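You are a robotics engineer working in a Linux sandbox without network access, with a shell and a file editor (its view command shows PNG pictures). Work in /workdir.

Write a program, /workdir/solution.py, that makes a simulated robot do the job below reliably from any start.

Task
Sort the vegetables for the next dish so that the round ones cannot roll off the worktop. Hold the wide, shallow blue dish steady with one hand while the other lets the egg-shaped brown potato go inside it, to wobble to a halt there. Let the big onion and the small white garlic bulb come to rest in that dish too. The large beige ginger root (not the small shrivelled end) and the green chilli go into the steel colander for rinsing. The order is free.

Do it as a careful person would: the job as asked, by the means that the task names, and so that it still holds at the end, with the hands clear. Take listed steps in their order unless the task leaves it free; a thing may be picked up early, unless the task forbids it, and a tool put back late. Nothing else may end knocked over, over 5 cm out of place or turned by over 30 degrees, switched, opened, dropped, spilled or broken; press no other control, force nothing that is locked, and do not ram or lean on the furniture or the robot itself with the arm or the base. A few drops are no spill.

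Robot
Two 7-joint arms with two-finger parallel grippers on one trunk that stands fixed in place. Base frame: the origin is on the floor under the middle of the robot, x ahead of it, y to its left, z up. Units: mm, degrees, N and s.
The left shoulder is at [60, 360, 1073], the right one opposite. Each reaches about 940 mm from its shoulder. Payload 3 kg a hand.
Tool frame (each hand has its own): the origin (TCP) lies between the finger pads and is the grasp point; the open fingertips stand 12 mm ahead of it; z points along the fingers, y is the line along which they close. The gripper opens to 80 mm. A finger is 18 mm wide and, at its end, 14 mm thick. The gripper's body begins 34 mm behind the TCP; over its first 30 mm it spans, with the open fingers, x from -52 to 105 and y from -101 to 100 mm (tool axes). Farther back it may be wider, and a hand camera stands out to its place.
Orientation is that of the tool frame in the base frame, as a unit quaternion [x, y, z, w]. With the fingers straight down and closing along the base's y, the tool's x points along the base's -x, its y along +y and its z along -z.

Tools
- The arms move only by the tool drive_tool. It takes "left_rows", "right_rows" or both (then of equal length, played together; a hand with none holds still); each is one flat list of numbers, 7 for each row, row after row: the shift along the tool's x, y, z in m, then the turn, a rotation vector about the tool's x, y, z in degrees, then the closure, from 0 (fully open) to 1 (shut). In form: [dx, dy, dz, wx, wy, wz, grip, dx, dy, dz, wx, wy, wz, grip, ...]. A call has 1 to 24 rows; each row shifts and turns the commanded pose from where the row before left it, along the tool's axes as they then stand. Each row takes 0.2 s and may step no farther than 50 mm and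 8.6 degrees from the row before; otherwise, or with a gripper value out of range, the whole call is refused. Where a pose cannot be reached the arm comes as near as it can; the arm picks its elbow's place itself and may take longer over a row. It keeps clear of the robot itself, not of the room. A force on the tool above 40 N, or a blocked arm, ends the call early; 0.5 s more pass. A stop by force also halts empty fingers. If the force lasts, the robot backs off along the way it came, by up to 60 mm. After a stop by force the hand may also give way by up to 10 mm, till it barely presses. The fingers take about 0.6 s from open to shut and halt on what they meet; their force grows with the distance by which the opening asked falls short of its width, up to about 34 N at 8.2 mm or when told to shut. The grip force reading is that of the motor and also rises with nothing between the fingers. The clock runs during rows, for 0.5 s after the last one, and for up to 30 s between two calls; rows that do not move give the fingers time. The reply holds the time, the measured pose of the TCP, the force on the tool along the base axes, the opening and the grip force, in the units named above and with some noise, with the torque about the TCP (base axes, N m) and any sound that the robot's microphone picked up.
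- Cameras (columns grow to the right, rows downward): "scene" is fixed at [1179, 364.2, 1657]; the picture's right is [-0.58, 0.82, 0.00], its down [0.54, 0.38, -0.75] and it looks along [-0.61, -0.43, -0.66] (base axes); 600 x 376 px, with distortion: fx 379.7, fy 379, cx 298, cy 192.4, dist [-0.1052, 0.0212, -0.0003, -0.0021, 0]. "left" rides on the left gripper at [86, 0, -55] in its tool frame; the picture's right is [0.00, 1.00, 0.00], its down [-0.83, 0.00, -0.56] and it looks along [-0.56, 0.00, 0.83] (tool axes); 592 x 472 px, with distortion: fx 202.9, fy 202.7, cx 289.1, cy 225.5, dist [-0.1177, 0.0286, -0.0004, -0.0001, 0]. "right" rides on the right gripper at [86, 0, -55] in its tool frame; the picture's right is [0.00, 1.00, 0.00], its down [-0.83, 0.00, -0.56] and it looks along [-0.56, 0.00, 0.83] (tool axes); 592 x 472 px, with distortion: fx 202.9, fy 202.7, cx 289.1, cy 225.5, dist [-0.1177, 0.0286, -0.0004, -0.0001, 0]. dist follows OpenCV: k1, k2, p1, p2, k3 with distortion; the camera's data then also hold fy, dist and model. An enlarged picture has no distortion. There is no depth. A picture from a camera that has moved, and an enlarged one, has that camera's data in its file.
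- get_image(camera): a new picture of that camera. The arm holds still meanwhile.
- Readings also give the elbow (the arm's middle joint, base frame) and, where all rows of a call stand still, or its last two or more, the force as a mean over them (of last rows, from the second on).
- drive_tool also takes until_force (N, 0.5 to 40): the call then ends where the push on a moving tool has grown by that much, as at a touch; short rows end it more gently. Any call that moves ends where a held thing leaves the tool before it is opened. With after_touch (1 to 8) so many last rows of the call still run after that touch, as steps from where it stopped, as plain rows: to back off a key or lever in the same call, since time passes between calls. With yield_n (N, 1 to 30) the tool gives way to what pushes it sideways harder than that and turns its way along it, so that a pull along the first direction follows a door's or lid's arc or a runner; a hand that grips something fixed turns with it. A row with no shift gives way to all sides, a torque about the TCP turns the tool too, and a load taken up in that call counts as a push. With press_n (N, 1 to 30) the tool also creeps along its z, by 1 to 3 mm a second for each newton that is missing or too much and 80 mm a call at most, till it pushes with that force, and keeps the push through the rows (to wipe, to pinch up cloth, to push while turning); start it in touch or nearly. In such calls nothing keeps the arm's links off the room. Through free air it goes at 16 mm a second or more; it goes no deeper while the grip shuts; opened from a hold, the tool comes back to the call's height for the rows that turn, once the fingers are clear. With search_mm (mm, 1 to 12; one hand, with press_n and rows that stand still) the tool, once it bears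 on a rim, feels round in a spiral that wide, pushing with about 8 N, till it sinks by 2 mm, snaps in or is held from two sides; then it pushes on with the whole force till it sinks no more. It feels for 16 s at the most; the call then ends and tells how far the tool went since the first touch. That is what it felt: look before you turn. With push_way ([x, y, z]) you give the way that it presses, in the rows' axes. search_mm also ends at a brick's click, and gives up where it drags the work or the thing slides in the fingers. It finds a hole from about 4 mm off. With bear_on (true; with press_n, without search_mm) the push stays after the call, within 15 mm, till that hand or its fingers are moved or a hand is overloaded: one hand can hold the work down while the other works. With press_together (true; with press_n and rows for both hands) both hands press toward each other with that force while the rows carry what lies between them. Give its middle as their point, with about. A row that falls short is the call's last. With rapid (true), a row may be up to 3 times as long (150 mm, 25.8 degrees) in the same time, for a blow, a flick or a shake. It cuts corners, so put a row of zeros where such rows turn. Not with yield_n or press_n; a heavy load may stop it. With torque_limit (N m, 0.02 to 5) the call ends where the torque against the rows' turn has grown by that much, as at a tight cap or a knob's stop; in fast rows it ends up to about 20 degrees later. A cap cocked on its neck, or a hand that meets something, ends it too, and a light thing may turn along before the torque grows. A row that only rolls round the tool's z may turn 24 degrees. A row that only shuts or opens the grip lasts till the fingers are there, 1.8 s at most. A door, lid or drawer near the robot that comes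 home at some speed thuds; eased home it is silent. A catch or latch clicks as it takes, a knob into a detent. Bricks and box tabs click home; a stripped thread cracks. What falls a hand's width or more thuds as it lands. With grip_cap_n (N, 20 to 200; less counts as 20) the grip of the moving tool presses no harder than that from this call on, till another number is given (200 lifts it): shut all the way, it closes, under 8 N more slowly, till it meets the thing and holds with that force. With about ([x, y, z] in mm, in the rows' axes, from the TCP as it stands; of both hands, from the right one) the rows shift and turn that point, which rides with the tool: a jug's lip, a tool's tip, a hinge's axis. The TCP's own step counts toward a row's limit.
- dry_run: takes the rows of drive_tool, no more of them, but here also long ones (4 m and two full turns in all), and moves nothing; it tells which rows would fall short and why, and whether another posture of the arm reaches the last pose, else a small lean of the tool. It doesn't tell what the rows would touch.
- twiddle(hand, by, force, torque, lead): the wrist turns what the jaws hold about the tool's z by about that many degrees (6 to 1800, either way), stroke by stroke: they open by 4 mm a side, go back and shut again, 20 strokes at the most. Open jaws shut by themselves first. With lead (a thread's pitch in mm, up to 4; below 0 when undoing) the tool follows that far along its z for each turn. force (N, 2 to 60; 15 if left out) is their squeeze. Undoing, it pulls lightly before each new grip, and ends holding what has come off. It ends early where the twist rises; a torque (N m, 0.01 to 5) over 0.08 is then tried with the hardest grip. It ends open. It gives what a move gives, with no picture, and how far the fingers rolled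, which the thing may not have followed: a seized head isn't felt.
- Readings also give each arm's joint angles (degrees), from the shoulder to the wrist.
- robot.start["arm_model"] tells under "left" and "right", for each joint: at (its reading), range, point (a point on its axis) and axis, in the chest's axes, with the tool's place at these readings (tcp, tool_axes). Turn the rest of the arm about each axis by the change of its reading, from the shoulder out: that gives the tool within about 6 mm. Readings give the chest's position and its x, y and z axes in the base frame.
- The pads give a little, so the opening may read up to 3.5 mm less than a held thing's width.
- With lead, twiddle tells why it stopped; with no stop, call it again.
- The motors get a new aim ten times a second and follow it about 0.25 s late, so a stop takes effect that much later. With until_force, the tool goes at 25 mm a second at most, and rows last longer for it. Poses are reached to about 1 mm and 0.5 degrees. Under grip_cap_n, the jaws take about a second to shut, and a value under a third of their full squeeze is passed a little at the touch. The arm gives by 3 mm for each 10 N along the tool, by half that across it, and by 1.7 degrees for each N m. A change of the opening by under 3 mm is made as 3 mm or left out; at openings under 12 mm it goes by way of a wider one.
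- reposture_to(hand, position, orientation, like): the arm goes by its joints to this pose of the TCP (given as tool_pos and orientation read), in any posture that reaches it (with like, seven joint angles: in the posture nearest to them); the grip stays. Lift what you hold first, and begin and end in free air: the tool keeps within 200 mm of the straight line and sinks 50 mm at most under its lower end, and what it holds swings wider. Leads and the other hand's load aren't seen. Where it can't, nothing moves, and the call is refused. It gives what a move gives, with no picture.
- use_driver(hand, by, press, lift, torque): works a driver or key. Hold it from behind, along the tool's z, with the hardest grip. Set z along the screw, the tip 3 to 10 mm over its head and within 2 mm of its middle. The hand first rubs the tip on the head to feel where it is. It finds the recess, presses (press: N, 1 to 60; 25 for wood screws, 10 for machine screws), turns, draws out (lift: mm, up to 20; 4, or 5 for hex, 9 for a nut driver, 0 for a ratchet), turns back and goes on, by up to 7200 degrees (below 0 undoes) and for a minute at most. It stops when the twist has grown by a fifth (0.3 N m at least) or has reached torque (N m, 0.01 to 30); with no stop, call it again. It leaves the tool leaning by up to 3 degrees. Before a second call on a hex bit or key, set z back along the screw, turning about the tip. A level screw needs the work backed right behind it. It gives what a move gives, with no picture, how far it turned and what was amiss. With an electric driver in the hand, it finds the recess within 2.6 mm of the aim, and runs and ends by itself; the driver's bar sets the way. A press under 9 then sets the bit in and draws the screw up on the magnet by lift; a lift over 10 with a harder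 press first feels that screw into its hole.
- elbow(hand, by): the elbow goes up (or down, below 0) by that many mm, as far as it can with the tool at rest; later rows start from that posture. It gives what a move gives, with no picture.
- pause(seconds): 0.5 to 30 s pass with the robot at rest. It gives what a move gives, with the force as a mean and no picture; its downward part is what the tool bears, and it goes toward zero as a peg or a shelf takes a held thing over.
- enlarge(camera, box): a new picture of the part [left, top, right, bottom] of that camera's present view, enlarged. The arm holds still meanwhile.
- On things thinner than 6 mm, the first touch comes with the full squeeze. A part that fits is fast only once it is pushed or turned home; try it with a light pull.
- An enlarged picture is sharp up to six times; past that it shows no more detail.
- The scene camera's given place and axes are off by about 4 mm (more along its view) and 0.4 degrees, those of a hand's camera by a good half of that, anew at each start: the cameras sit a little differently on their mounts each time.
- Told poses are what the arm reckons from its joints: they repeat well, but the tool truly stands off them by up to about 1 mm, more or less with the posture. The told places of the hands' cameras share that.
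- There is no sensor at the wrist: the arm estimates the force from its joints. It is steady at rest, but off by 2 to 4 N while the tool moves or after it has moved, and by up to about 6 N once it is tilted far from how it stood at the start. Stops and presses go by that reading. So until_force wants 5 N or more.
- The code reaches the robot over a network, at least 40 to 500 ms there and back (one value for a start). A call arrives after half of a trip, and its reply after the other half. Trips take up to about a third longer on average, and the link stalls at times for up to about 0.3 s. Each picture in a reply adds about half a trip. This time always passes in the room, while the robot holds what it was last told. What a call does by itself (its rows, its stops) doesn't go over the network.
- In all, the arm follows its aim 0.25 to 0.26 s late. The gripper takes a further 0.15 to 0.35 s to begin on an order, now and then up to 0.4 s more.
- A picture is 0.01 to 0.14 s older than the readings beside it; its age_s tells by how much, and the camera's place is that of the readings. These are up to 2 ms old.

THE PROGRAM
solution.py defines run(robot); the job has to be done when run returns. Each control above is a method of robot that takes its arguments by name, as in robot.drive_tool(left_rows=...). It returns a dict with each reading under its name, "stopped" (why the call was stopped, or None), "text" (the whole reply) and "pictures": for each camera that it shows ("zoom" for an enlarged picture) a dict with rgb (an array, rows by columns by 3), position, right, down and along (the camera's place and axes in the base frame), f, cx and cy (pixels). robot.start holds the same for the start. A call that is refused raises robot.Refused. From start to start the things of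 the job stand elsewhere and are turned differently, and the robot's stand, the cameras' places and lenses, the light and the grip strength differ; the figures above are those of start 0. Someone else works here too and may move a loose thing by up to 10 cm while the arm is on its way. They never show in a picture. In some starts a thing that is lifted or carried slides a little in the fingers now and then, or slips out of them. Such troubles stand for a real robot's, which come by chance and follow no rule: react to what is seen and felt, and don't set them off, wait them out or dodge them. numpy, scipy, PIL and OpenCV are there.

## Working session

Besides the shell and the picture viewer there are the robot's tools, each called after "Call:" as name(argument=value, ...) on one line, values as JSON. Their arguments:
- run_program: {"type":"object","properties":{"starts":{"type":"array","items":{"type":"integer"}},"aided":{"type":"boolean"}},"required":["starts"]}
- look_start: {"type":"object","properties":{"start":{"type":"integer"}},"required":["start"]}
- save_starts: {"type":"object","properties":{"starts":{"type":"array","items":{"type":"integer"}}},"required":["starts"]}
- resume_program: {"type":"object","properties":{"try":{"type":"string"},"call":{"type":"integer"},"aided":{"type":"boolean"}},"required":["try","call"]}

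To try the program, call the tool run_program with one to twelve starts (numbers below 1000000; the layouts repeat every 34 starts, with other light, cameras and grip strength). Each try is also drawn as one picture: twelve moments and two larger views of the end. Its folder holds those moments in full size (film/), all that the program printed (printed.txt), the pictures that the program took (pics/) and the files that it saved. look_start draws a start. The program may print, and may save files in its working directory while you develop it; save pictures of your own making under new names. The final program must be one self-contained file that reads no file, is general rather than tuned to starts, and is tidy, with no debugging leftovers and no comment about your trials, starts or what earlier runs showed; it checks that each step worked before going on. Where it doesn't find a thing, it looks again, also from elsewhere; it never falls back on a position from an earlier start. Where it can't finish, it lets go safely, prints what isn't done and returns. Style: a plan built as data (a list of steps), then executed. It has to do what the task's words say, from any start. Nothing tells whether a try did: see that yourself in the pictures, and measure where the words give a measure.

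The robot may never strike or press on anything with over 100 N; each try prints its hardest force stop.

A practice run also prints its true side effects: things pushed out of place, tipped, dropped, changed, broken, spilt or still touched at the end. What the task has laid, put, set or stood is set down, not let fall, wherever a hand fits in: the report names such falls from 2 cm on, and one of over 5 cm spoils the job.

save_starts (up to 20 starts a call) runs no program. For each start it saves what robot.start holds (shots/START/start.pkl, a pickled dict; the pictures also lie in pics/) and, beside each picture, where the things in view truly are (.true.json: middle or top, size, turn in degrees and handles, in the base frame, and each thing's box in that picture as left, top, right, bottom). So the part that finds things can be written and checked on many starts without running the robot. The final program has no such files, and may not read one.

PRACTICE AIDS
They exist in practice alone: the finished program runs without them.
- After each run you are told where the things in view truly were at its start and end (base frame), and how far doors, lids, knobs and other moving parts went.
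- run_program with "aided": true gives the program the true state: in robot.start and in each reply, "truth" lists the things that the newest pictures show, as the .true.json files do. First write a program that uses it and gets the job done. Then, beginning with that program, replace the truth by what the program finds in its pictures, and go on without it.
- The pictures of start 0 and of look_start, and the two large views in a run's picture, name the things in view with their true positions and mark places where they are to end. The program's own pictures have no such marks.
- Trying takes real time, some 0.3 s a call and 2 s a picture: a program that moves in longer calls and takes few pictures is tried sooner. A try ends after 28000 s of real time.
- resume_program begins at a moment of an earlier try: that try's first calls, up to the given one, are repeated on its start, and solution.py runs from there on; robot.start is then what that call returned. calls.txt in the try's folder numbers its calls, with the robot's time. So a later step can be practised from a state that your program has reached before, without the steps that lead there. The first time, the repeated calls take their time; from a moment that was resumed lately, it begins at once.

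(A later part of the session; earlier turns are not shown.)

Call:
run_program(starts=[25,26,27,28,29], aided=false)

```text
start 25: the program ran to its end; ended at 256 s after 153 calls; force stops 0; side effects: none; picture: runs/027_start25/film.png
truly, at the start (base frame, mm): potato middle [629.0, 375.0, 926.0], turned 153.0 degrees; serving dish middle [640.0, -50.0, 922.0], turned -90.0 degrees; onion middle [545.0, 180.0, 939.0], turned 75.0 degrees; garlic bulb middle [729.0, 191.0, 926.0], turned 88.0 degrees; ginger root middle [731.0, -269.0, 914.0], turned -82.0 degrees; colander middle [608.0, -522.0, 962.0], turned 88.0 degrees; chilli middle [540.0, -233.0, 911.0], turned -47.0 degrees; middle burner knob middle [827.0, -350.0, 917.0], turned to 0.0 degrees (shut 0.0, open 170.0); left burner knob middle [827.0, -230.0, 917.0], turned to 0.0 degrees (shut 0.0, open 170.0)
truly, at the end (base frame, mm): potato middle [656.0, -20.0, 947.0], turned -152.0 degrees; serving dish middle [640.0, -52.0, 922.0], turned -90.0 degrees; onion middle [652.0, -83.0, 947.0], turned 13.0 degrees; garlic bulb middle [608.0, -60.0, 935.0], turned 36.0 degrees; ginger root middle [593.0, -515.0, 944.0], turned -65.0 degrees; colander middle [608.0, -522.0, 962.0], turned 88.0 degrees; chilli middle [607.0, -520.0, 934.0], turned -69.0 degrees; middle burner knob middle [827.0, -350.0, 917.0], turned to 0.0 degrees (shut 0.0, open 170.0); whole chayote middle [890.0, 170.0, 952.0], turned -150.0 degrees; left burner knob middle [827.0, -230.0, 917.0], turned to 0.0 degrees (shut 0.0, open 170.0); whole chayote middle [950.0, 290.0, 955.0], turned -65.0 degrees; kitchen scale tare button middle [845.0, 443.0, 919.0], slid to -0.0 (shut 0.0, open 2.0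); wooden board middle [930.0, 215.0, 911.0], turned -88.0 degrees; red silicone spatula middle [943.0, -449.0, 912.0], turned -82.0 degrees; kitchen scale middle [930.0, 500.0, 909.0], turned -89.0 degrees; turner middle [940.0, -15.0, 910.0], turned 0.0 degrees
truly, parts that move: middle burner knob turns from 0 (shut) to 170 (open) degrees: 0 at the start, 0 to 0 on the way, 0 at the end; left burner knob turns from 0 (shut) to 170 (open) degrees: 0 at the start, 0 to 0 on the way, 0 at the end; kitchen scale tare button slides from 0 (shut) to 2 (open) mm: -0 at the start, -0 to -0 on the way, -0 at the end; store cupboard door turns from 0 (shut) to 108 (open) degrees: 0 at the start, 0 to 0 on the way, 0 at the end; right burner knob turns from 0 (shut) to 170 (open) degrees: 0 at the start, 0 to 0 on the way, 0 at the end
All the vegetables are sorted.

start 26: the program ran to its end; ended at 273 s after 154 calls; force stops 0; side effects: none; picture: runs/027_start26/film.png
truly, at the start (base frame, mm): potato middle [613.0, 188.0, 926.0], turned -109.0 degrees; serving dish middle [690.0, 0.0, 922.0], turned -90.0 degrees; onion middle [586.0, 332.0, 939.0], turned 79.0 degrees; garlic bulb middle [705.0, 363.0, 926.0], turned -38.0 degrees; ginger root middle [762.0, -206.0, 914.0], turned -47.0 degrees; colander middle [680.0, -430.0, 962.0], turned -90.0 degrees; chilli middle [610.0, -190.0, 911.0], turned -90.0 degrees
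truly, at the end (base frame, mm): potato middle [703.0, 22.0, 934.0], turned -33.0 degrees; serving dish middle [690.0, -1.0, 922.0], turned -90.0 degrees; onion middle [707.0, -45.0, 962.0], turned 21.0 degrees; garlic bulb middle [666.0, -20.0, 934.0], turned -86.0 degrees; ginger root middle [673.0, -429.0, 943.0], turned -75.0 degrees; colander middle [680.0, -430.0, 962.0], turned -90.0 degrees; chilli middle [687.0, -419.0, 932.0], turned -50.0 degrees; middle burner knob middle [877.0, -300.0, 917.0], turned to 0.0 degrees (shut 0.0, open 170.0); whole chayote middle [940.0, 220.0, 952.0], turned -150.0 degrees; left burner knob middle [877.0, -180.0, 917.0], turned to 0.0 degrees (shut 0.0, open 170.0); wooden board middle [980.0, 265.0, 911.0], turned -88.0 degrees; whole chayote middle [1000.0, 340.0, 955.0], turned -65.0 degrees; kitchen scale tare button middle [895.0, 493.0, 919.0], slid to -0.0 (shut 0.0, open 2.0); red silicone spatula middle [993.0, -399.0, 912.0], turned -82.0 degrees; turner middle [990.0, 35.0, 910.0], turned 0.0 degrees
truly, parts that move: middle burner knob turns from 0 (shut) to 170 (open) degrees: 0 at the start, 0 to 0 on the way, 0 at the end; left burner knob turns from 0 (shut) to 170 (open) degrees: 0 at the start, 0 to 0 on the way, 0 at the end; kitchen scale tare button slides from 0 (shut) to 2 (open) mm: -0 at the start, -0 to -0 on the way, -0 at the end; store cupboard door turns from 0 (shut) to 108 (open) degrees: 0 at the start, 0 to 0 on the way, 0 at the end; right burner knob turns from 0 (shut) to 170 (open) degrees: 0 at the start, 0 to 0 on the way, 0 at the end
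All the vegetables are sorted.

start 27: the program ran to its end; ended at 265 s after 154 calls; force stops 0; side effects: none; picture: runs/027_start27/film.png
truly, at the start (base frame, mm): potato middle [540.0, 145.0, 926.0], turned -12.0 degrees; serving dish middle [640.0, -100.0, 922.0], turned -90.0 degrees; onion middle [590.0, 302.0, 939.0], turned 13.0 degrees; garlic bulb middle [660.0, 67.0, 926.0], turned 95.0 degrees; ginger root middle [740.0, -296.0, 914.0], turned 111.0 degrees; colander middle [630.0, -530.0, 962.0], turned -90.0 degrees; chilli middle [560.0, -290.0, 911.0], turned -90.0 degrees
truly, at the end (base frame, mm): potato middle [658.0, -75.0, 948.0], turned 34.0 degrees; serving dish middle [639.0, -102.0, 922.0], turned -90.0 degrees; onion middle [654.0, -136.0, 951.0], turned -51.0 degrees; garlic bulb middle [611.0, -112.0, 932.0], turned 24.0 degrees; ginger root middle [623.0, -537.0, 946.0], turned 112.0 degrees; colander middle [630.0, -530.0, 962.0], turned -90.0 degrees; chilli middle [639.0, -532.0, 932.0], turned -95.0 degrees; middle burner knob middle [827.0, -400.0, 917.0], turned to 0.0 degrees (shut 0.0, open 170.0); left burner knob middle [827.0, -280.0, 917.0], turned to 0.0 degrees (shut 0.0, open 170.0); whole chayote middle [890.0, 121.0, 952.0], turned -150.0 degrees; kitchen scale tare button middle [845.0, 394.0, 919.0], slid to -0.0 (shut 0.0, open 2.0); whole chayote middle [950.0, 240.0, 955.0], turned -65.0 degrees; wooden board middle [930.0, 165.0, 911.0], turned -88.0 degrees; red silicone spatula middle [943.0, -499.0, 912.0], turned -82.0 degrees; kitchen scale middle [930.0, 450.0, 909.0], turned -89.0 degrees
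truly, parts that move: middle burner knob turns from 0 (shut) to 170 (open) degrees: 0 at the start, 0 to 0 on the way, 0 at the end; left burner knob turns from 0 (shut) to 170 (open) degrees: 0 at the start, 0 to 0 on the way, 0 at the end; kitchen scale tare button slides from 0 (shut) to 2 (open) mm: -0 at the start, -0 to -0 on the way, -0 at the end; right burner knob turns from 0 (shut) to 170 (open) degrees: 0 at the start, 0 to 0 on the way, 0 at the end; store cupboard door turns from 0 (shut) to 108 (open) degrees: 0 at the start, 0 to 0 on the way, 0 at the end
All the vegetables are sorted.

start 28: the program ran to its end; ended at 287 s after 151 calls; force stops 0; side effects: none; picture: runs/027_start28/film.png
truly, at the start (base frame, mm): potato middle [769.0, 142.0, 926.0], turned -1.0 degrees; serving dish middle [690.0, -50.0, 922.0], turned -90.0 degrees; onion middle [756.0, 315.0, 939.0], turned -118.0 degrees; garlic bulb middle [592.0, 117.0, 926.0], turned -180.0 degrees; ginger root middle [731.0, -267.0, 914.0], turned 90.0 degrees; colander middle [680.0, -480.0, 962.0], turned -90.0 degrees; chilli middle [619.0, -230.0, 911.0], turned -179.0 degrees
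truly, at the end (base frame, mm): potato middle [705.0, -31.0, 933.0], turned -50.0 degrees; serving dish middle [689.0, -52.0, 922.0], turned -90.0 degrees; onion middle [689.0, -93.0, 955.0], turned 87.0 degrees; garlic bulb middle [656.0, -58.0, 934.0], turned 157.0 degrees; ginger root middle [688.0, -476.0, 938.0], turned 120.0 degrees; colander middle [680.0, -480.0, 962.0], turned -90.0 degrees; chilli middle [655.0, -494.0, 934.0], turned 108.0 degrees; middle burner knob middle [877.0, -350.0, 917.0], turned to 0.0 degrees (shut 0.0, open 170.0); whole chayote middle [940.0, 171.0, 952.0], turned -150.0 degrees; left burner knob middle [877.0, -230.0, 917.0], turned to 0.0 degrees (shut 0.0, open 170.0); kitchen scale tare button middle [895.0, 444.0, 919.0], slid to -0.0 (shut 0.0, open 2.0); whole chayote middle [1000.0, 290.0, 955.0], turned -65.0 degrees; wooden board middle [980.0, 215.0, 911.0], turned -88.0 degrees; red silicone spatula middle [993.0, -449.0, 912.0], turned -82.0 degrees
truly, parts that move: middle burner knob turns from 0 (shut) to 170 (open) degrees: 0 at the start, 0 to 0 on the way, 0 at the end; left burner knob turns from 0 (shut) to 170 (open) degrees: 0 at the start, 0 to 0 on the way, 0 at the end; kitchen scale tare button slides from 0 (shut) to 2 (open) mm: -0 at the start, -0 to -0 on the way, -0 at the end; store cupboard door turns from 0 (shut) to 108 (open) degrees: 0 at the start, 0 to 0 on the way, 0 at the end; right burner knob turns from 0 (shut) to 170 (open) degrees: 0 at the start, 0 to 0 on the way, 0 at the end
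All the vegetables are sorted.

start 29: the program ran to its end; ended at 291 s after 155 calls; force stops 0; side effects: none; picture: runs/027_start29/film.png
truly, at the start (base frame, mm): potato middle [579.0, 333.0, 926.0], turned 51.0 degrees; serving dish middle [640.0, -50.0, 922.0], turned -90.0 degrees; onion middle [689.0, 423.0, 939.0], turned -82.0 degrees; garlic bulb middle [706.0, 118.0, 926.0], turned -108.0 degrees; ginger root middle [653.0, -256.0, 914.0], turned -178.0 degrees; colander middle [630.0, -480.0, 962.0], turned -90.0 degrees; chilli middle [560.0, -240.0, 911.0], turned -90.0 degrees
truly, at the end (base frame, mm): potato middle [657.0, -24.0, 939.0], turned -53.0 degrees; serving dish middle [640.0, -52.0, 922.0], turned -90.0 degrees; onion middle [641.0, -89.0, 954.0], turned -145.0 degrees; garlic bulb middle [609.0, -49.0, 933.0], turned -155.0 degrees; ginger root middle [624.0, -463.0, 943.0], turned -129.0 degrees; colander middle [630.0, -481.0, 962.0], turned -90.0 degrees; chilli middle [634.0, -477.0, 933.0], turned -108.0 degrees; middle burner knob middle [827.0, -350.0, 917.0], turned to 0.0 degrees (shut 0.0, open 170.0); whole chayote middle [890.0, 170.0, 952.0], turned -150.0 degrees; left burner knob middle [827.0, -230.0, 917.0], turned to 0.0 degrees (shut 0.0, open 170.0); whole chayote middle [950.0, 290.0, 955.0], turned -65.0 degrees; kitchen scale tare button middle [845.0, 443.0, 919.0], slid to -0.0 (shut 0.0, open 2.0); wooden board middle [930.0, 215.0, 911.0], turned -88.0 degrees; red silicone spatula middle [943.0, -449.0, 912.0], turned -82.0 degrees; kitchen scale middle [930.0, 500.0, 909.0], turned -89.0 degrees; turner middle [940.0, -15.0, 910.0], turned 0.0 degrees
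truly, parts that move: kitchen scale tare button slides from 0 (shut) to 2 (open) mm: -0 at the start, -0 to -0 on the way, -0 at the end; middle burner knob turns from 0 (shut) to 170 (open) degrees: 0 at the start, 0 to 0 on the way, 0 at the end; left burner knob turns from 0 (shut) to 170 (open) degrees: 0 at the start, 0 to 0 on the way, 0 at the end; right burner knob turns from 0 (shut) to 170 (open) degrees: 0 at the start, 0 to 0 on the way, 0 at the end; store cupboard door turns from 0 (shut) to 108 (open) degrees: 0 at the start, 0 to 0 on the way, 0 at the end
All the vegetables are sorted.
```

Call:
run_program(starts=[30,31,32,33], aided=false)

```text
start 30: the program ran to its end; ended at 284 s after 152 calls; force stops 0; side effects: none; picture: runs/028_start30/film.png
truly, at the start (base frame, mm): potato middle [705.0, 363.0, 926.0], turned 33.0 degrees; serving dish middle [690.0, -100.0, 922.0], turned -90.0 degrees; onion middle [583.0, 276.0, 939.0], turned 97.0 degrees; garlic bulb middle [752.0, 114.0, 926.0], turned -125.0 degrees; ginger root middle [730.0, -282.0, 914.0], turned -93.0 degrees; colander middle [648.0, -556.0, 962.0], turned 81.0 degrees; chilli middle [617.0, -299.0, 911.0], turned 57.0 degrees
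truly, at the end (base frame, mm): potato middle [708.0, -74.0, 939.0], turned -57.0 degrees; serving dish middle [689.0, -102.0, 922.0], turned -90.0 degrees; onion middle [691.0, -137.0, 951.0], turned 18.0 degrees; garlic bulb middle [659.0, -104.0, 932.0], turned -160.0 degrees; ginger root middle [637.0, -566.0, 943.0], turned -84.0 degrees; colander middle [648.0, -556.0, 962.0], turned 81.0 degrees; chilli middle [648.0, -554.0, 933.0], turned 112.0 degrees; middle burner knob middle [877.0, -400.0, 917.0], turned to 0.0 degrees (shut 0.0, open 170.0); left burner knob middle [877.0, -280.0, 917.0], turned to 0.0 degrees (shut 0.0, open 170.0); whole chayote middle [940.0, 120.0, 952.0], turned -150.0 degrees; kitchen scale tare button middle [895.0, 393.0, 919.0], slid to -0.0 (shut 0.0, open 2.0); whole chayote middle [1000.0, 240.0, 955.0], turned -65.0 degrees; wooden board middle [980.0, 165.0, 911.0], turned -88.0 degrees; red silicone spatula middle [993.0, -499.0, 912.0], turned -82.0 degrees; kitchen scale middle [980.0, 450.0, 909.0], turned -89.0 degrees
truly, parts that move: kitchen scale tare button slides from 0 (shut) to 2 (open) mm: -0 at the start, -0 to -0 on the way, -0 at the end; middle burner knob turns from 0 (shut) to 170 (open) degrees: 0 at the start, 0 to 0 on the way, 0 at the end; left burner knob turns from 0 (shut) to 170 (open) degrees: 0 at the start, 0 to 0 on the way, 0 at the end; store cupboard door turns from 0 (shut) to 108 (open) degrees: 0 at the start, 0 to 0 on the way, 0 at the end; right burner knob turns from 0 (shut) to 170 (open) degrees: 0 at the start, 0 to 0 on the way, 0 at the end
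All the vegetables are sorted.

start 31: the program ran to its end; ended at 264 s after 152 calls; force stops 0; side effects: none; picture: runs/028_start31/film.png
truly, at the start (base frame, mm): potato middle [648.0, 260.0, 926.0], turned -112.0 degrees; serving dish middle [690.0, -50.0, 922.0], turned -90.0 degrees; onion middle [769.0, 248.0, 939.0], turned 0.0 degrees; garlic bulb middle [732.0, 132.0, 926.0], turned -63.0 degrees; ginger root middle [740.0, -250.0, 914.0], turned -90.0 degrees; colander middle [680.0, -480.0, 962.0], turned -90.0 degrees; chilli middle [640.0, -232.0, 911.0], turned 139.0 degrees; whole chayote middle [940.0, 170.0, 952.0], turned -150.0 degrees
truly, at the end (base frame, mm): potato middle [712.0, -31.0, 934.0], turned 126.0 degrees; serving dish middle [690.0, -51.0, 922.0], turned -90.0 degrees; onion middle [693.0, -91.0, 956.0], turned -165.0 degrees; garlic bulb middle [659.0, -56.0, 933.0], turned -142.0 degrees; ginger root middle [688.0, -469.0, 944.0], turned -85.0 degrees; colander middle [679.0, -480.0, 962.0], turned -90.0 degrees; chilli middle [682.0, -484.0, 933.0], turned 157.0 degrees; middle burner knob middle [877.0, -350.0, 917.0], turned to 0.0 degrees (shut 0.0, open 170.0); whole chayote middle [940.0, 170.0, 952.0], turned -150.0 degrees; left burner knob middle [877.0, -230.0, 917.0], turned to 0.0 degrees (shut 0.0, open 170.0); kitchen scale tare button middle [895.0, 443.0, 919.0], slid to -0.0 (shut 0.0, open 2.0); whole chayote middle [1000.0, 290.0, 955.0], turned -65.0 degrees; wooden board middle [980.0, 215.0, 911.0], turned -88.0 degrees; red silicone spatula middle [993.0, -449.0, 912.0], turned -82.0 degrees
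truly, parts that move: middle burner knob turns from 0 (shut) to 170 (open) degrees: 0 at the start, 0 to 0 on the way, 0 at the end; left burner knob turns from 0 (shut) to 170 (open) degrees: 0 at the start, 0 to 0 on the way, 0 at the end; kitchen scale tare button slides from 0 (shut) to 2 (open) mm: -0 at the start, -0 to -0 on the way, -0 at the end; store cupboard door turns from 0 (shut) to 108 (open) degrees: 0 at the start, 0 to 0 on the way, 0 at the end; right burner knob turns from 0 (shut) to 170 (open) degrees: 0 at the start, 0 to 0 on the way, 0 at the end
All the vegetables are sorted.

start 32: the program ran to its end; ended at 262 s after 152 calls; force stops 0; side effects: none; picture: runs/028_start32/film.png
truly, at the start (base frame, mm): potato middle [584.0, 227.0, 926.0], turned 81.0 degrees; serving dish middle [690.0, -100.0, 922.0], turned -90.0 degrees; onion middle [700.0, 78.0, 939.0], turned -12.0 degrees; garlic bulb middle [691.0, 278.0, 926.0], turned -33.0 degrees; ginger root middle [740.0, -300.0, 914.0], turned -90.0 degrees; colander middle [680.0, -530.0, 962.0], turned -90.0 degrees; chilli middle [599.0, -287.0, 911.0], turned 167.0 degrees
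truly, at the end (base frame, mm): potato middle [710.0, -80.0, 935.0], turned 126.0 degrees; serving dish middle [689.0, -102.0, 922.0], turned -90.0 degrees; onion middle [702.0, -144.0, 959.0], turned -144.0 degrees; garlic bulb middle [660.0, -109.0, 933.0], turned -80.0 degrees; ginger root middle [670.0, -523.0, 944.0], turned -131.0 degrees; colander middle [680.0, -530.0, 962.0], turned -90.0 degrees; chilli middle [683.0, -526.0, 932.0], turned -106.0 degrees; middle burner knob middle [877.0, -400.0, 917.0], turned to 0.0 degrees (shut 0.0, open 170.0); left burner knob middle [877.0, -280.0, 917.0], turned to 0.0 degrees (shut 0.0, open 170.0); kitchen scale tare button middle [895.0, 394.0, 919.0], slid to -0.0 (shut 0.0, open 2.0); whole chayote middle [940.0, 121.0, 952.0], turned -150.0 degrees; whole chayote middle [1000.0, 240.0, 955.0], turned -65.0 degrees; wooden board middle [980.0, 165.0, 911.0], turned -88.0 degrees; red silicone spatula middle [993.0, -499.0, 912.0], turned -82.0 degrees; kitchen scale middle [980.0, 450.0, 909.0], turned -89.0 degrees
truly, parts that move: middle burner knob turns from 0 (shut) to 170 (open) degrees: 0 at the start, 0 to 0 on the way, 0 at the end; left burner knob turns from 0 (shut) to 170 (open) degrees: 0 at the start, 0 to 0 on the way, 0 at the end; kitchen scale tare button slides from 0 (shut) to 2 (open) mm: -0 at the start, -0 to -0 on the way, -0 at the end; store cupboard door turns from 0 (shut) to 108 (open) degrees: 0 at the start, 0 to 0 on the way, 0 at the end; right burner knob turns from 0 (shut) to 170 (open) degrees: 0 at the start, 0 to 0 on the way, 0 at the end
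All the vegetables are sorted.

start 33: the program ran to its end; ended at 281 s after 154 calls; force stops 0; side effects: none; picture: runs/028_start33/film.png
truly, at the start (base frame, mm): potato middle [812.0, 318.0, 926.0], turned -45.0 degrees; serving dish middle [740.0, 0.0, 922.0], turned -90.0 degrees; onion middle [789.0, 511.0, 939.0], turned -160.0 degrees; garlic bulb middle [777.0, 173.0, 926.0], turned -142.0 degrees; ginger root middle [819.0, -200.0, 914.0], turned 2.0 degrees; colander middle [730.0, -430.0, 962.0], turned -90.0 degrees; chilli middle [661.0, -209.0, 911.0], turned -148.0 degrees
truly, at the end (base frame, mm): potato middle [756.0, 24.0, 938.0], turned -49.0 degrees; serving dish middle [739.0, -2.0, 922.0], turned -90.0 degrees; onion middle [739.0, -48.0, 965.0], turned 126.0 degrees; garlic bulb middle [709.0, -4.0, 932.0], turned -134.0 degrees; ginger root middle [712.0, -435.0, 943.0], turned 62.0 degrees; colander middle [730.0, -430.0, 962.0], turned -90.0 degrees; chilli middle [731.0, -421.0, 933.0], turned -50.0 degrees; middle burner knob middle [927.0, -300.0, 917.0], turned to 0.0 degrees (shut 0.0, open 170.0); whole chayote middle [990.0, 221.0, 952.0], turned -150.0 degrees; left burner knob middle [927.0, -180.0, 917.0], turned to 0.0 degrees (shut 0.0, open 170.0); wooden board middle [1030.0, 265.0, 911.0], turned -88.0 degrees; whole chayote middle [1050.0, 340.0, 955.0], turned -65.0 degrees; kitchen scale tare button middle [945.0, 494.0, 919.0], slid to -0.0 (shut 0.0, open 2.0); red silicone spatula middle [1043.0, -399.0, 912.0], turned -82.0 degrees
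truly, parts that move: kitchen scale tare button slides from 0 (shut) to 2 (open) mm: -0 at the start, -0 to -0 on the way, -0 at the end; middle burner knob turns from 0 (shut) to 170 (open) degrees: 0 at the start, 0 to 0 on the way, 0 at the end; left burner knob turns from 0 (shut) to 170 (open) degrees: 0 at the start, 0 to 0 on the way, 0 at the end; store cupboard door turns from 0 (shut) to 108 (open) degrees: 0 at the start, 0 to 0 on the way, 0 at the end; right burner knob turns from 0 (shut) to 170 (open) degrees: 0 at the start, 0 to 0 on the way, 0 at the end
All the vegetables are sorted.
```

```bash
cd /workdir
cat > dev/sheet.py <<'E'
# For each try: the scene at the potato's release (helper's view) and the last looks into dish and colander.
import sys,glob,os,json
from PIL import Image,ImageDraw
runs=sys.argv[1:]; W,H=400,250
sheet=Image.new('RGB',(W*3,H*len(runs)))
for i,r in enumerate(runs):
    film=Image.open(f'{r}/film.png')
    last=sorted(glob.glob(f'{r}/film/*.png'))[-1]
    hands=sorted(p for p in glob.glob(f'{r}/pics/*.png') if 'scene' not in p)
    for j,p in enumerate([last]+hands[-2:]):
        im=Image.open(p).convert('RGB')
        if j: im=im.crop((96,60,496,310))
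        sheet.paste(im.resize((W,H)),(j*W,i*H))
        ImageDraw.Draw(sheet).text((j*W+3,i*H+3),os.path.basename(r)+' '+os.path.basename(p),fill=(255,255,0))
sheet.save('view/o.png')
E
python3 dev/sheet.py runs/027_start2[5-9]
```

```text
(no output)
```

View /workdir/view/o.png

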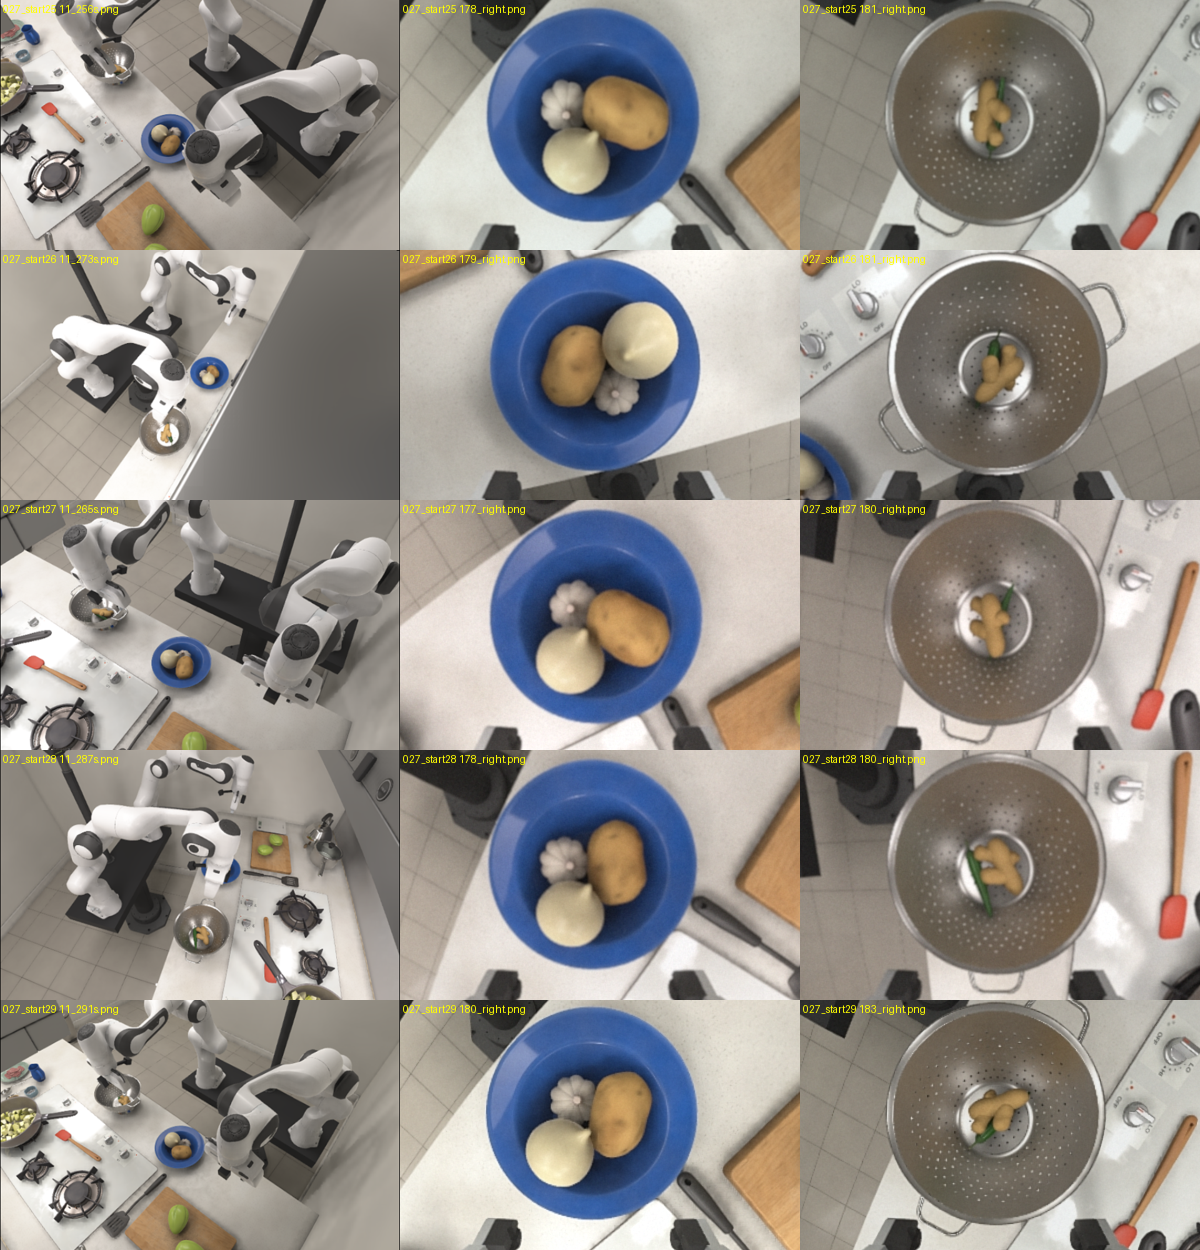

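```bash
cd /workdir && cmp solution.py dev_v4/solution_final.py && ls runs | tail -20 && cat dev/sheet.py
```

```text
024_start83
025_start76
025_start77
025_start78
025_start79
026_start106
026_start80
026_start81
026_start84
026_start86
026_start87
027_start25
027_start26
027_start27
027_start28
027_start29
028_start30
028_start31
028_start32
028_start33
# For each try: the scene at the potato's release (helper's view) and the last looks into dish and colander.
import sys,glob,os,json
from PIL import Image,ImageDraw
runs=sys.argv[1:]; W,H=400,250
sheet=Image.new('RGB',(W*3,H*len(runs)))
for i,r in enumerate(runs):
    film=Image.open(f'{r}/film.png')
    last=sorted(glob.glob(f'{r}/film/*.png'))[-1]
    hands=sorted(p for p in glob.glob(f'{r}/pics/*.png') if 'scene' not in p)
    for j,p in enumerate([last]+hands[-2:]):
        im=Image.open(p).convert('RGB')
        if j: im=im.crop((96,60,496,310))
        sheet.paste(im.resize((W,H)),(j*W,i*H))
        ImageDraw.Draw(sheet).text((j*W+3,i*H+3),os.path.basename(r)+' '+os.path.basename(p),fill=(255,255,0))
sheet.save('view/o.png')
```

Call:
run_program(starts=[200,207,214,221,228,235])

```text
start 200: the program ran to its end; ended at 262 s after 155 calls; force stops 0; side effects: none; picture: runs/029_start200/film.png
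truly, at the start (base frame, mm): potato middle [705.0, 363.0, 926.0], turned 33.0 degrees; serving dish middle [690.0, -100.0, 922.0], turned -90.0 degrees; onion middle [583.0, 276.0, 939.0], turned 97.0 degrees; garlic bulb middle [752.0, 114.0, 926.0], turned -125.0 degrees; ginger root middle [730.0, -282.0, 914.0], turned -93.0 degrees; colander middle [648.0, -556.0, 962.0], turned 81.0 degrees; chilli middle [617.0, -299.0, 911.0], turned 57.0 degrees; whole chayote middle [940.0, 120.0, 952.0], turned -150.0 degrees
truly, at the end (base frame, mm): potato middle [711.0, -78.0, 937.0], turned -57.0 degrees; serving dish middle [689.0, -103.0, 922.0], turned -90.0 degrees; onion middle [685.0, -137.0, 952.0], turned 17.0 degrees; garlic bulb middle [659.0, -100.0, 932.0], turned -151.0 degrees; ginger root middle [656.0, -545.0, 944.0], turned 162.0 degrees; colander middle [648.0, -556.0, 962.0], turned 82.0 degrees; chilli middle [649.0, -554.0, 931.0], turned -33.0 degrees; middle burner knob middle [877.0, -400.0, 917.0], turned to 0.0 degrees (shut 0.0, open 170.0); left burner knob middle [877.0, -280.0, 917.0], turned to 0.0 degrees (shut 0.0, open 170.0); whole chayote middle [940.0, 120.0, 952.0], turned -150.0 degrees; kitchen scale tare button middle [895.0, 393.0, 919.0], slid to -0.0 (shut 0.0, open 2.0); whole chayote middle [1000.0, 240.0, 955.0], turned -65.0 degrees; wooden board middle [980.0, 165.0, 911.0], turned -88.0 degrees; red silicone spatula middle [993.0, -499.0, 912.0], turned -82.0 degrees; kitchen scale middle [980.0, 450.0, 909.0], turned -89.0 degrees
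truly, parts that move: middle burner knob turns from 0 (shut) to 170 (open) degrees: 0 at the start, 0 to 0 on the way, 0 at the end; left burner knob turns from 0 (shut) to 170 (open) degrees: 0 at the start, 0 to 0 on the way, 0 at the end; kitchen scale tare button slides from 0 (shut) to 2 (open) mm: -0 at the start, -0 to -0 on the way, -0 at the end; store cupboard door turns from 0 (shut) to 108 (open) degrees: 0 at the start, 0 to 0 on the way, 0 at the end; right burner knob turns from 0 (shut) to 170 (open) degrees: 0 at the start, 0 to 0 on the way, 0 at the end
All the vegetables are sorted.

start 207: the program ran to its end; ended at 315 s after 157 calls; force stops 0; side effects: none; picture: runs/029_start207/film.png
truly, at the start (base frame, mm): potato middle [606.0, 363.0, 926.0], turned 150.0 degrees; serving dish middle [640.0, -50.0, 922.0], turned -90.0 degrees; onion middle [741.0, 265.0, 939.0], turned 176.0 degrees; garlic bulb middle [753.0, 132.0, 926.0], turned 81.0 degrees; ginger root middle [717.0, -231.0, 914.0], turned 149.0 degrees; colander middle [630.0, -480.0, 962.0], turned -90.0 degrees; chilli middle [619.0, -244.0, 911.0], turned -87.0 degrees; left burner knob middle [827.0, -230.0, 917.0], turned to 0.0 degrees (shut 0.0, open 170.0); middle burner knob middle [827.0, -350.0, 917.0], turned to 0.0 degrees (shut 0.0, open 170.0)
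truly, at the end (base frame, mm): potato middle [658.0, -18.0, 951.0], turned -152.0 degrees; serving dish middle [640.0, -52.0, 922.0], turned -90.0 degrees; onion middle [653.0, -82.0, 948.0], turned 58.0 degrees; garlic bulb middle [610.0, -54.0, 933.0], turned 92.0 degrees; ginger root middle [619.0, -484.0, 947.0], turned 82.0 degrees; colander middle [630.0, -481.0, 962.0], turned -90.0 degrees; chilli middle [627.0, -481.0, 933.0], turned 72.0 degrees; middle burner knob middle [827.0, -350.0, 917.0], turned to 0.0 degrees (shut 0.0, open 170.0); whole chayote middle [890.0, 171.0, 952.0], turned -150.0 degrees; left burner knob middle [827.0, -230.0, 917.0], turned to 0.0 degrees (shut 0.0, open 170.0); whole chayote middle [950.0, 290.0, 955.0], turned -65.0 degrees; kitchen scale tare button middle [845.0, 444.0, 919.0], slid to -0.0 (shut 0.0, open 2.0); wooden board middle [930.0, 215.0, 911.0], turned -88.0 degrees; red silicone spatula middle [943.0, -449.0, 912.0], turned -82.0 degrees; kitchen scale middle [930.0, 500.0, 909.0], turned -89.0 degrees; turner middle [940.0, -15.0, 910.0], turned 0.0 degrees
truly, parts that move: left burner knob turns from 0 (shut) to 170 (open) degrees: 0 at the start, 0 to 0 on the way, 0 at the end; middle burner knob turns from 0 (shut) to 170 (open) degrees: 0 at the start, 0 to 0 on the way, 0 at the end; kitchen scale tare button slides from 0 (shut) to 2 (open) mm: -0 at the start, -0 to -0 on the way, -0 at the end; right burner knob turns from 0 (shut) to 170 (open) degrees: 0 at the start, 0 to 0 on the way, 0 at the end; store cupboard door turns from 0 (shut) to 108 (open) degrees: 0 at the start, 0 to 0 on the way, 0 at the end
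All the vegetables are sorted.

start 214: the program ran to its end; ended at 271 s after 151 calls; force stops 0; side effects: none; picture: runs/029_start214/film.png
truly, at the start (base frame, mm): potato middle [558.0, 180.0, 926.0], turned -50.0 degrees; serving dish middle [640.0, -100.0, 922.0], turned -90.0 degrees; onion middle [688.0, 191.0, 939.0], turned 27.0 degrees; garlic bulb middle [695.0, 71.0, 926.0], turned 48.0 degrees; ginger root middle [735.0, -290.0, 914.0], turned 58.0 degrees; colander middle [630.0, -530.0, 962.0], turned -90.0 degrees; chilli middle [547.0, -336.0, 911.0], turned 178.0 degrees; whole chayote middle [890.0, 120.0, 952.0], turned -150.0 degrees
truly, at the end (base frame, mm): potato middle [657.0, -74.0, 938.0], turned -46.0 degrees; serving dish middle [640.0, -102.0, 922.0], turned -90.0 degrees; onion middle [646.0, -137.0, 952.0], turned -108.0 degrees; garlic bulb middle [611.0, -107.0, 933.0], turned -32.0 degrees; ginger root middle [634.0, -547.0, 936.0], turned -15.0 degrees; colander middle [630.0, -530.0, 962.0], turned -90.0 degrees; chilli middle [623.0, -514.0, 931.0], turned -161.0 degrees; middle burner knob middle [827.0, -400.0, 917.0], turned to 0.0 degrees (shut 0.0, open 170.0); left burner knob middle [827.0, -280.0, 917.0], turned to 0.0 degrees (shut 0.0, open 170.0); whole chayote middle [890.0, 120.0, 952.0], turned -150.0 degrees; kitchen scale tare button middle [845.0, 393.0, 919.0], slid to -0.0 (shut 0.0, open 2.0); whole chayote middle [950.0, 240.0, 955.0], turned -65.0 degrees; wooden board middle [930.0, 165.0, 911.0], turned -88.0 degrees; red silicone spatula middle [943.0, -499.0, 912.0], turned -82.0 degrees; kitchen scale middle [930.0, 450.0, 909.0], turned -89.0 degrees
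truly, parts that move: middle burner knob turns from 0 (shut) to 170 (open) degrees: 0 at the start, 0 to 0 on the way, 0 at the end; left burner knob turns from 0 (shut) to 170 (open) degrees: 0 at the start, 0 to 0 on the way, 0 at the end; kitchen scale tare button slides from 0 (shut) to 2 (open) mm: -0 at the start, -0 to -0 on the way, -0 at the end; store cupboard door turns from 0 (shut) to 108 (open) degrees: 0 at the start, 0 to 0 on the way, 0 at the end; right burner knob turns from 0 (shut) to 170 (open) degrees: 0 at the start, 0 to 0 on the way, 0 at the end
All the vegetables are sorted.

start 221: the program ran to its end; ended at 328 s after 157 calls; force stops 0; side effects: none; picture: runs/029_start221/film.png
truly, at the start (base frame, mm): potato middle [560.0, 154.0, 926.0], turned 165.0 degrees; serving dish middle [640.0, -50.0, 922.0], turned -90.0 degrees; onion middle [724.0, 202.0, 939.0], turned 176.0 degrees; garlic bulb middle [640.0, 344.0, 926.0], turned -179.0 degrees; ginger root middle [679.0, -258.0, 914.0], turned -74.0 degrees; colander middle [630.0, -480.0, 962.0], turned -90.0 degrees; chilli middle [560.0, -240.0, 911.0], turned -90.0 degrees; whole chayote middle [890.0, 170.0, 952.0], turned -150.0 degrees; middle burner knob middle [827.0, -350.0, 917.0], turned to 0.0 degrees (shut 0.0, open 170.0)
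truly, at the end (base frame, mm): potato middle [654.0, -20.0, 941.0], turned -160.0 degrees; serving dish middle [640.0, -52.0, 922.0], turned -90.0 degrees; onion middle [654.0, -82.0, 947.0], turned 47.0 degrees; garlic bulb middle [606.0, -65.0, 935.0], turned 154.0 degrees; ginger root middle [643.0, -461.0, 943.0], turned -80.0 degrees; colander middle [630.0, -480.0, 962.0], turned -90.0 degrees; chilli middle [635.0, -475.0, 932.0], turned 164.0 degrees; middle burner knob middle [827.0, -350.0, 917.0], turned to 0.0 degrees (shut 0.0, open 170.0); whole chayote middle [890.0, 170.0, 952.0], turned -150.0 degrees; left burner knob middle [827.0, -230.0, 917.0], turned to 0.0 degrees (shut 0.0, open 170.0); whole chayote middle [950.0, 290.0, 955.0], turned -65.0 degrees; kitchen scale tare button middle [845.0, 443.0, 919.0], slid to -0.0 (shut 0.0, open 2.0); wooden board middle [930.0, 215.0, 911.0], turned -88.0 degrees; red silicone spatula middle [943.0, -449.0, 912.0], turned -82.0 degrees; kitchen scale middle [930.0, 500.0, 909.0], turned -89.0 degrees; turner middle [940.0, -15.0, 910.0], turned 0.0 degrees
truly, parts that move: middle burner knob turns from 0 (shut) to 170 (open) degrees: 0 at the start, 0 to 0 on the way, 0 at the end; left burner knob turns from 0 (shut) to 170 (open) degrees: 0 at the start, 0 to 0 on the way, 0 at the end; kitchen scale tare button slides from 0 (shut) to 2 (open) mm: -0 at the start, -0 to -0 on the way, -0 at the end; right burner knob turns from 0 (shut) to 170 (open) degrees: 0 at the start, 0 to 0 on the way, 0 at the end; store cupboard door turns from 0 (shut) to 108 (open) degrees: 0 at the start, 0 to 0 on the way, 0 at the end
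All the vegetables are sorted.

start 228: the program ran to its end; ended at 334 s after 151 calls; force stops 0; side effects: none; picture: runs/029_start228/film.png
truly, at the start (base frame, mm): potato middle [602.0, 432.0, 926.0], turned -122.0 degrees; serving dish middle [690.0, -50.0, 922.0], turned -90.0 degrees; onion middle [678.0, 238.0, 939.0], turned -152.0 degrees; garlic bulb middle [770.0, 263.0, 926.0], turned -2.0 degrees; ginger root middle [762.0, -255.0, 914.0], turned 119.0 degrees; colander middle [680.0, -480.0, 962.0], turned -90.0 degrees; chilli middle [596.0, -264.0, 911.0], turned 173.0 degrees
truly, at the end (base frame, mm): potato middle [711.0, -31.0, 935.0], turned 126.0 degrees; serving dish middle [690.0, -52.0, 922.0], turned -90.0 degrees; onion middle [693.0, -90.0, 955.0], turned 103.0 degrees; garlic bulb middle [661.0, -58.0, 933.0], turned -18.0 degrees; ginger root middle [686.0, -478.0, 943.0], turned 130.0 degrees; colander middle [680.0, -481.0, 962.0], turned -90.0 degrees; chilli middle [675.0, -489.0, 932.0], turned 132.0 degrees; middle burner knob middle [877.0, -350.0, 917.0], turned to 0.0 degrees (shut 0.0, open 170.0); whole chayote middle [940.0, 170.0, 952.0], turned -150.0 degrees; left burner knob middle [877.0, -230.0, 917.0], turned to 0.0 degrees (shut 0.0, open 170.0); kitchen scale tare button middle [895.0, 443.0, 919.0], slid to -0.0 (shut 0.0, open 2.0); whole chayote middle [1000.0, 290.0, 955.0], turned -65.0 degrees; wooden board middle [980.0, 215.0, 911.0], turned -88.0 degrees; red silicone spatula middle [993.0, -449.0, 912.0], turned -82.0 degrees
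truly, parts that move: middle burner knob turns from 0 (shut) to 170 (open) degrees: 0 at the start, 0 to 0 on the way, 0 at the end; left burner knob turns from 0 (shut) to 170 (open) degrees: 0 at the start, 0 to 0 on the way, 0 at the end; kitchen scale tare button slides from 0 (shut) to 2 (open) mm: -0 at the start, -0 to -0 on the way, -0 at the end; store cupboard door turns from 0 (shut) to 108 (open) degrees: 0 at the start, 0 to 0 on the way, 0 at the end; right burner knob turns from 0 (shut) to 170 (open) degrees: 0 at the start, 0 to 0 on the way, 0 at the end
All the vegetables are sorted.

start 235: the program ran to its end; ended at 282 s after 156 calls; force stops 0; side effects: none; picture: runs/029_start235/film.png
truly, at the start (base frame, mm): potato middle [648.0, 260.0, 926.0], turned -112.0 degrees; serving dish middle [690.0, -50.0, 922.0], turned -90.0 degrees; onion middle [769.0, 248.0, 939.0], turned 0.0 degrees; garlic bulb middle [732.0, 132.0, 926.0], turned -63.0 degrees; ginger root middle [740.0, -250.0, 914.0], turned -90.0 degrees; colander middle [680.0, -480.0, 962.0], turned -90.0 degrees; chilli middle [640.0, -232.0, 911.0], turned 139.0 degrees
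truly, at the end (base frame, mm): potato middle [711.0, -26.0, 940.0], turned 113.0 degrees; serving dish middle [690.0, -52.0, 922.0], turned -90.0 degrees; onion middle [690.0, -91.0, 953.0], turned -173.0 degrees; garlic bulb middle [661.0, -49.0, 932.0], turned -125.0 degrees; ginger root middle [673.0, -468.0, 947.0], turned -66.0 degrees; colander middle [680.0, -480.0, 962.0], turned -90.0 degrees; chilli middle [686.0, -478.0, 933.0], turned -125.0 degrees; middle burner knob middle [877.0, -350.0, 917.0], turned to 0.0 degrees (shut 0.0, open 170.0); whole chayote middle [940.0, 170.0, 952.0], turned -150.0 degrees; left burner knob middle [877.0, -230.0, 917.0], turned to 0.0 degrees (shut 0.0, open 170.0); kitchen scale tare button middle [895.0, 443.0, 919.0], slid to -0.0 (shut 0.0, open 2.0); whole chayote middle [1000.0, 290.0, 955.0], turned -65.0 degrees; wooden board middle [980.0, 215.0, 911.0], turned -88.0 degrees; red silicone spatula middle [993.0, -449.0, 912.0], turned -82.0 degrees
truly, parts that move: middle burner knob turns from 0 (shut) to 170 (open) degrees: 0 at the start, 0 to 0 on the way, 0 at the end; left burner knob turns from 0 (shut) to 170 (open) degrees: 0 at the start, 0 to 0 on the way, 0 at the end; kitchen scale tare button slides from 0 (shut) to 2 (open) mm: -0 at the start, -0 to -0 on the way, -0 at the end; store cupboard door turns from 0 (shut) to 108 (open) degrees: 0 at the start, 0 to 0 on the way, 0 at the end; right burner knob turns from 0 (shut) to 170 (open) degrees: 0 at the start, 0 to 0 on the way, 0 at the end
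All the vegetables are sorted.
```

```bash
cd /workdir && cmp solution.py dev_v4/solution_final.py && python3 dev/sheet.py runs/028_start30 runs/028_start31 runs/028_start32 runs/028_start33 && cp view/o.png view/s028.png && python3 dev/sheet.py runs/029_start200 runs/029_start207 runs/029_start214 runs/029_start221 runs/029_start228 runs/029_start235 && cp view/o.png view/s029.png && for r in runs/027* runs/028* runs/029*; do echo "== $r"; cat $r/printed.txt; done
```

```text
== runs/027_start25
All the vegetables are sorted.
== runs/027_start26
All the vegetables are sorted.
== runs/027_start27
All the vegetables are sorted.
== runs/027_start28
All the vegetables are sorted.
== runs/027_start29
All the vegetables are sorted.
== runs/028_start30
All the vegetables are sorted.
== runs/028_start31
All the vegetables are sorted.
== runs/028_start32
All the vegetables are sorted.
== runs/028_start33
All the vegetables are sorted.
== runs/029_start200
All the vegetables are sorted.
== runs/029_start207
All the vegetables are sorted.
== runs/029_start214
All the vegetables are sorted.
== runs/029_start221
All the vegetables are sorted.
== runs/029_start228
All the vegetables are sorted.
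== runs/029_start235
All the vegetables are sorted.
```

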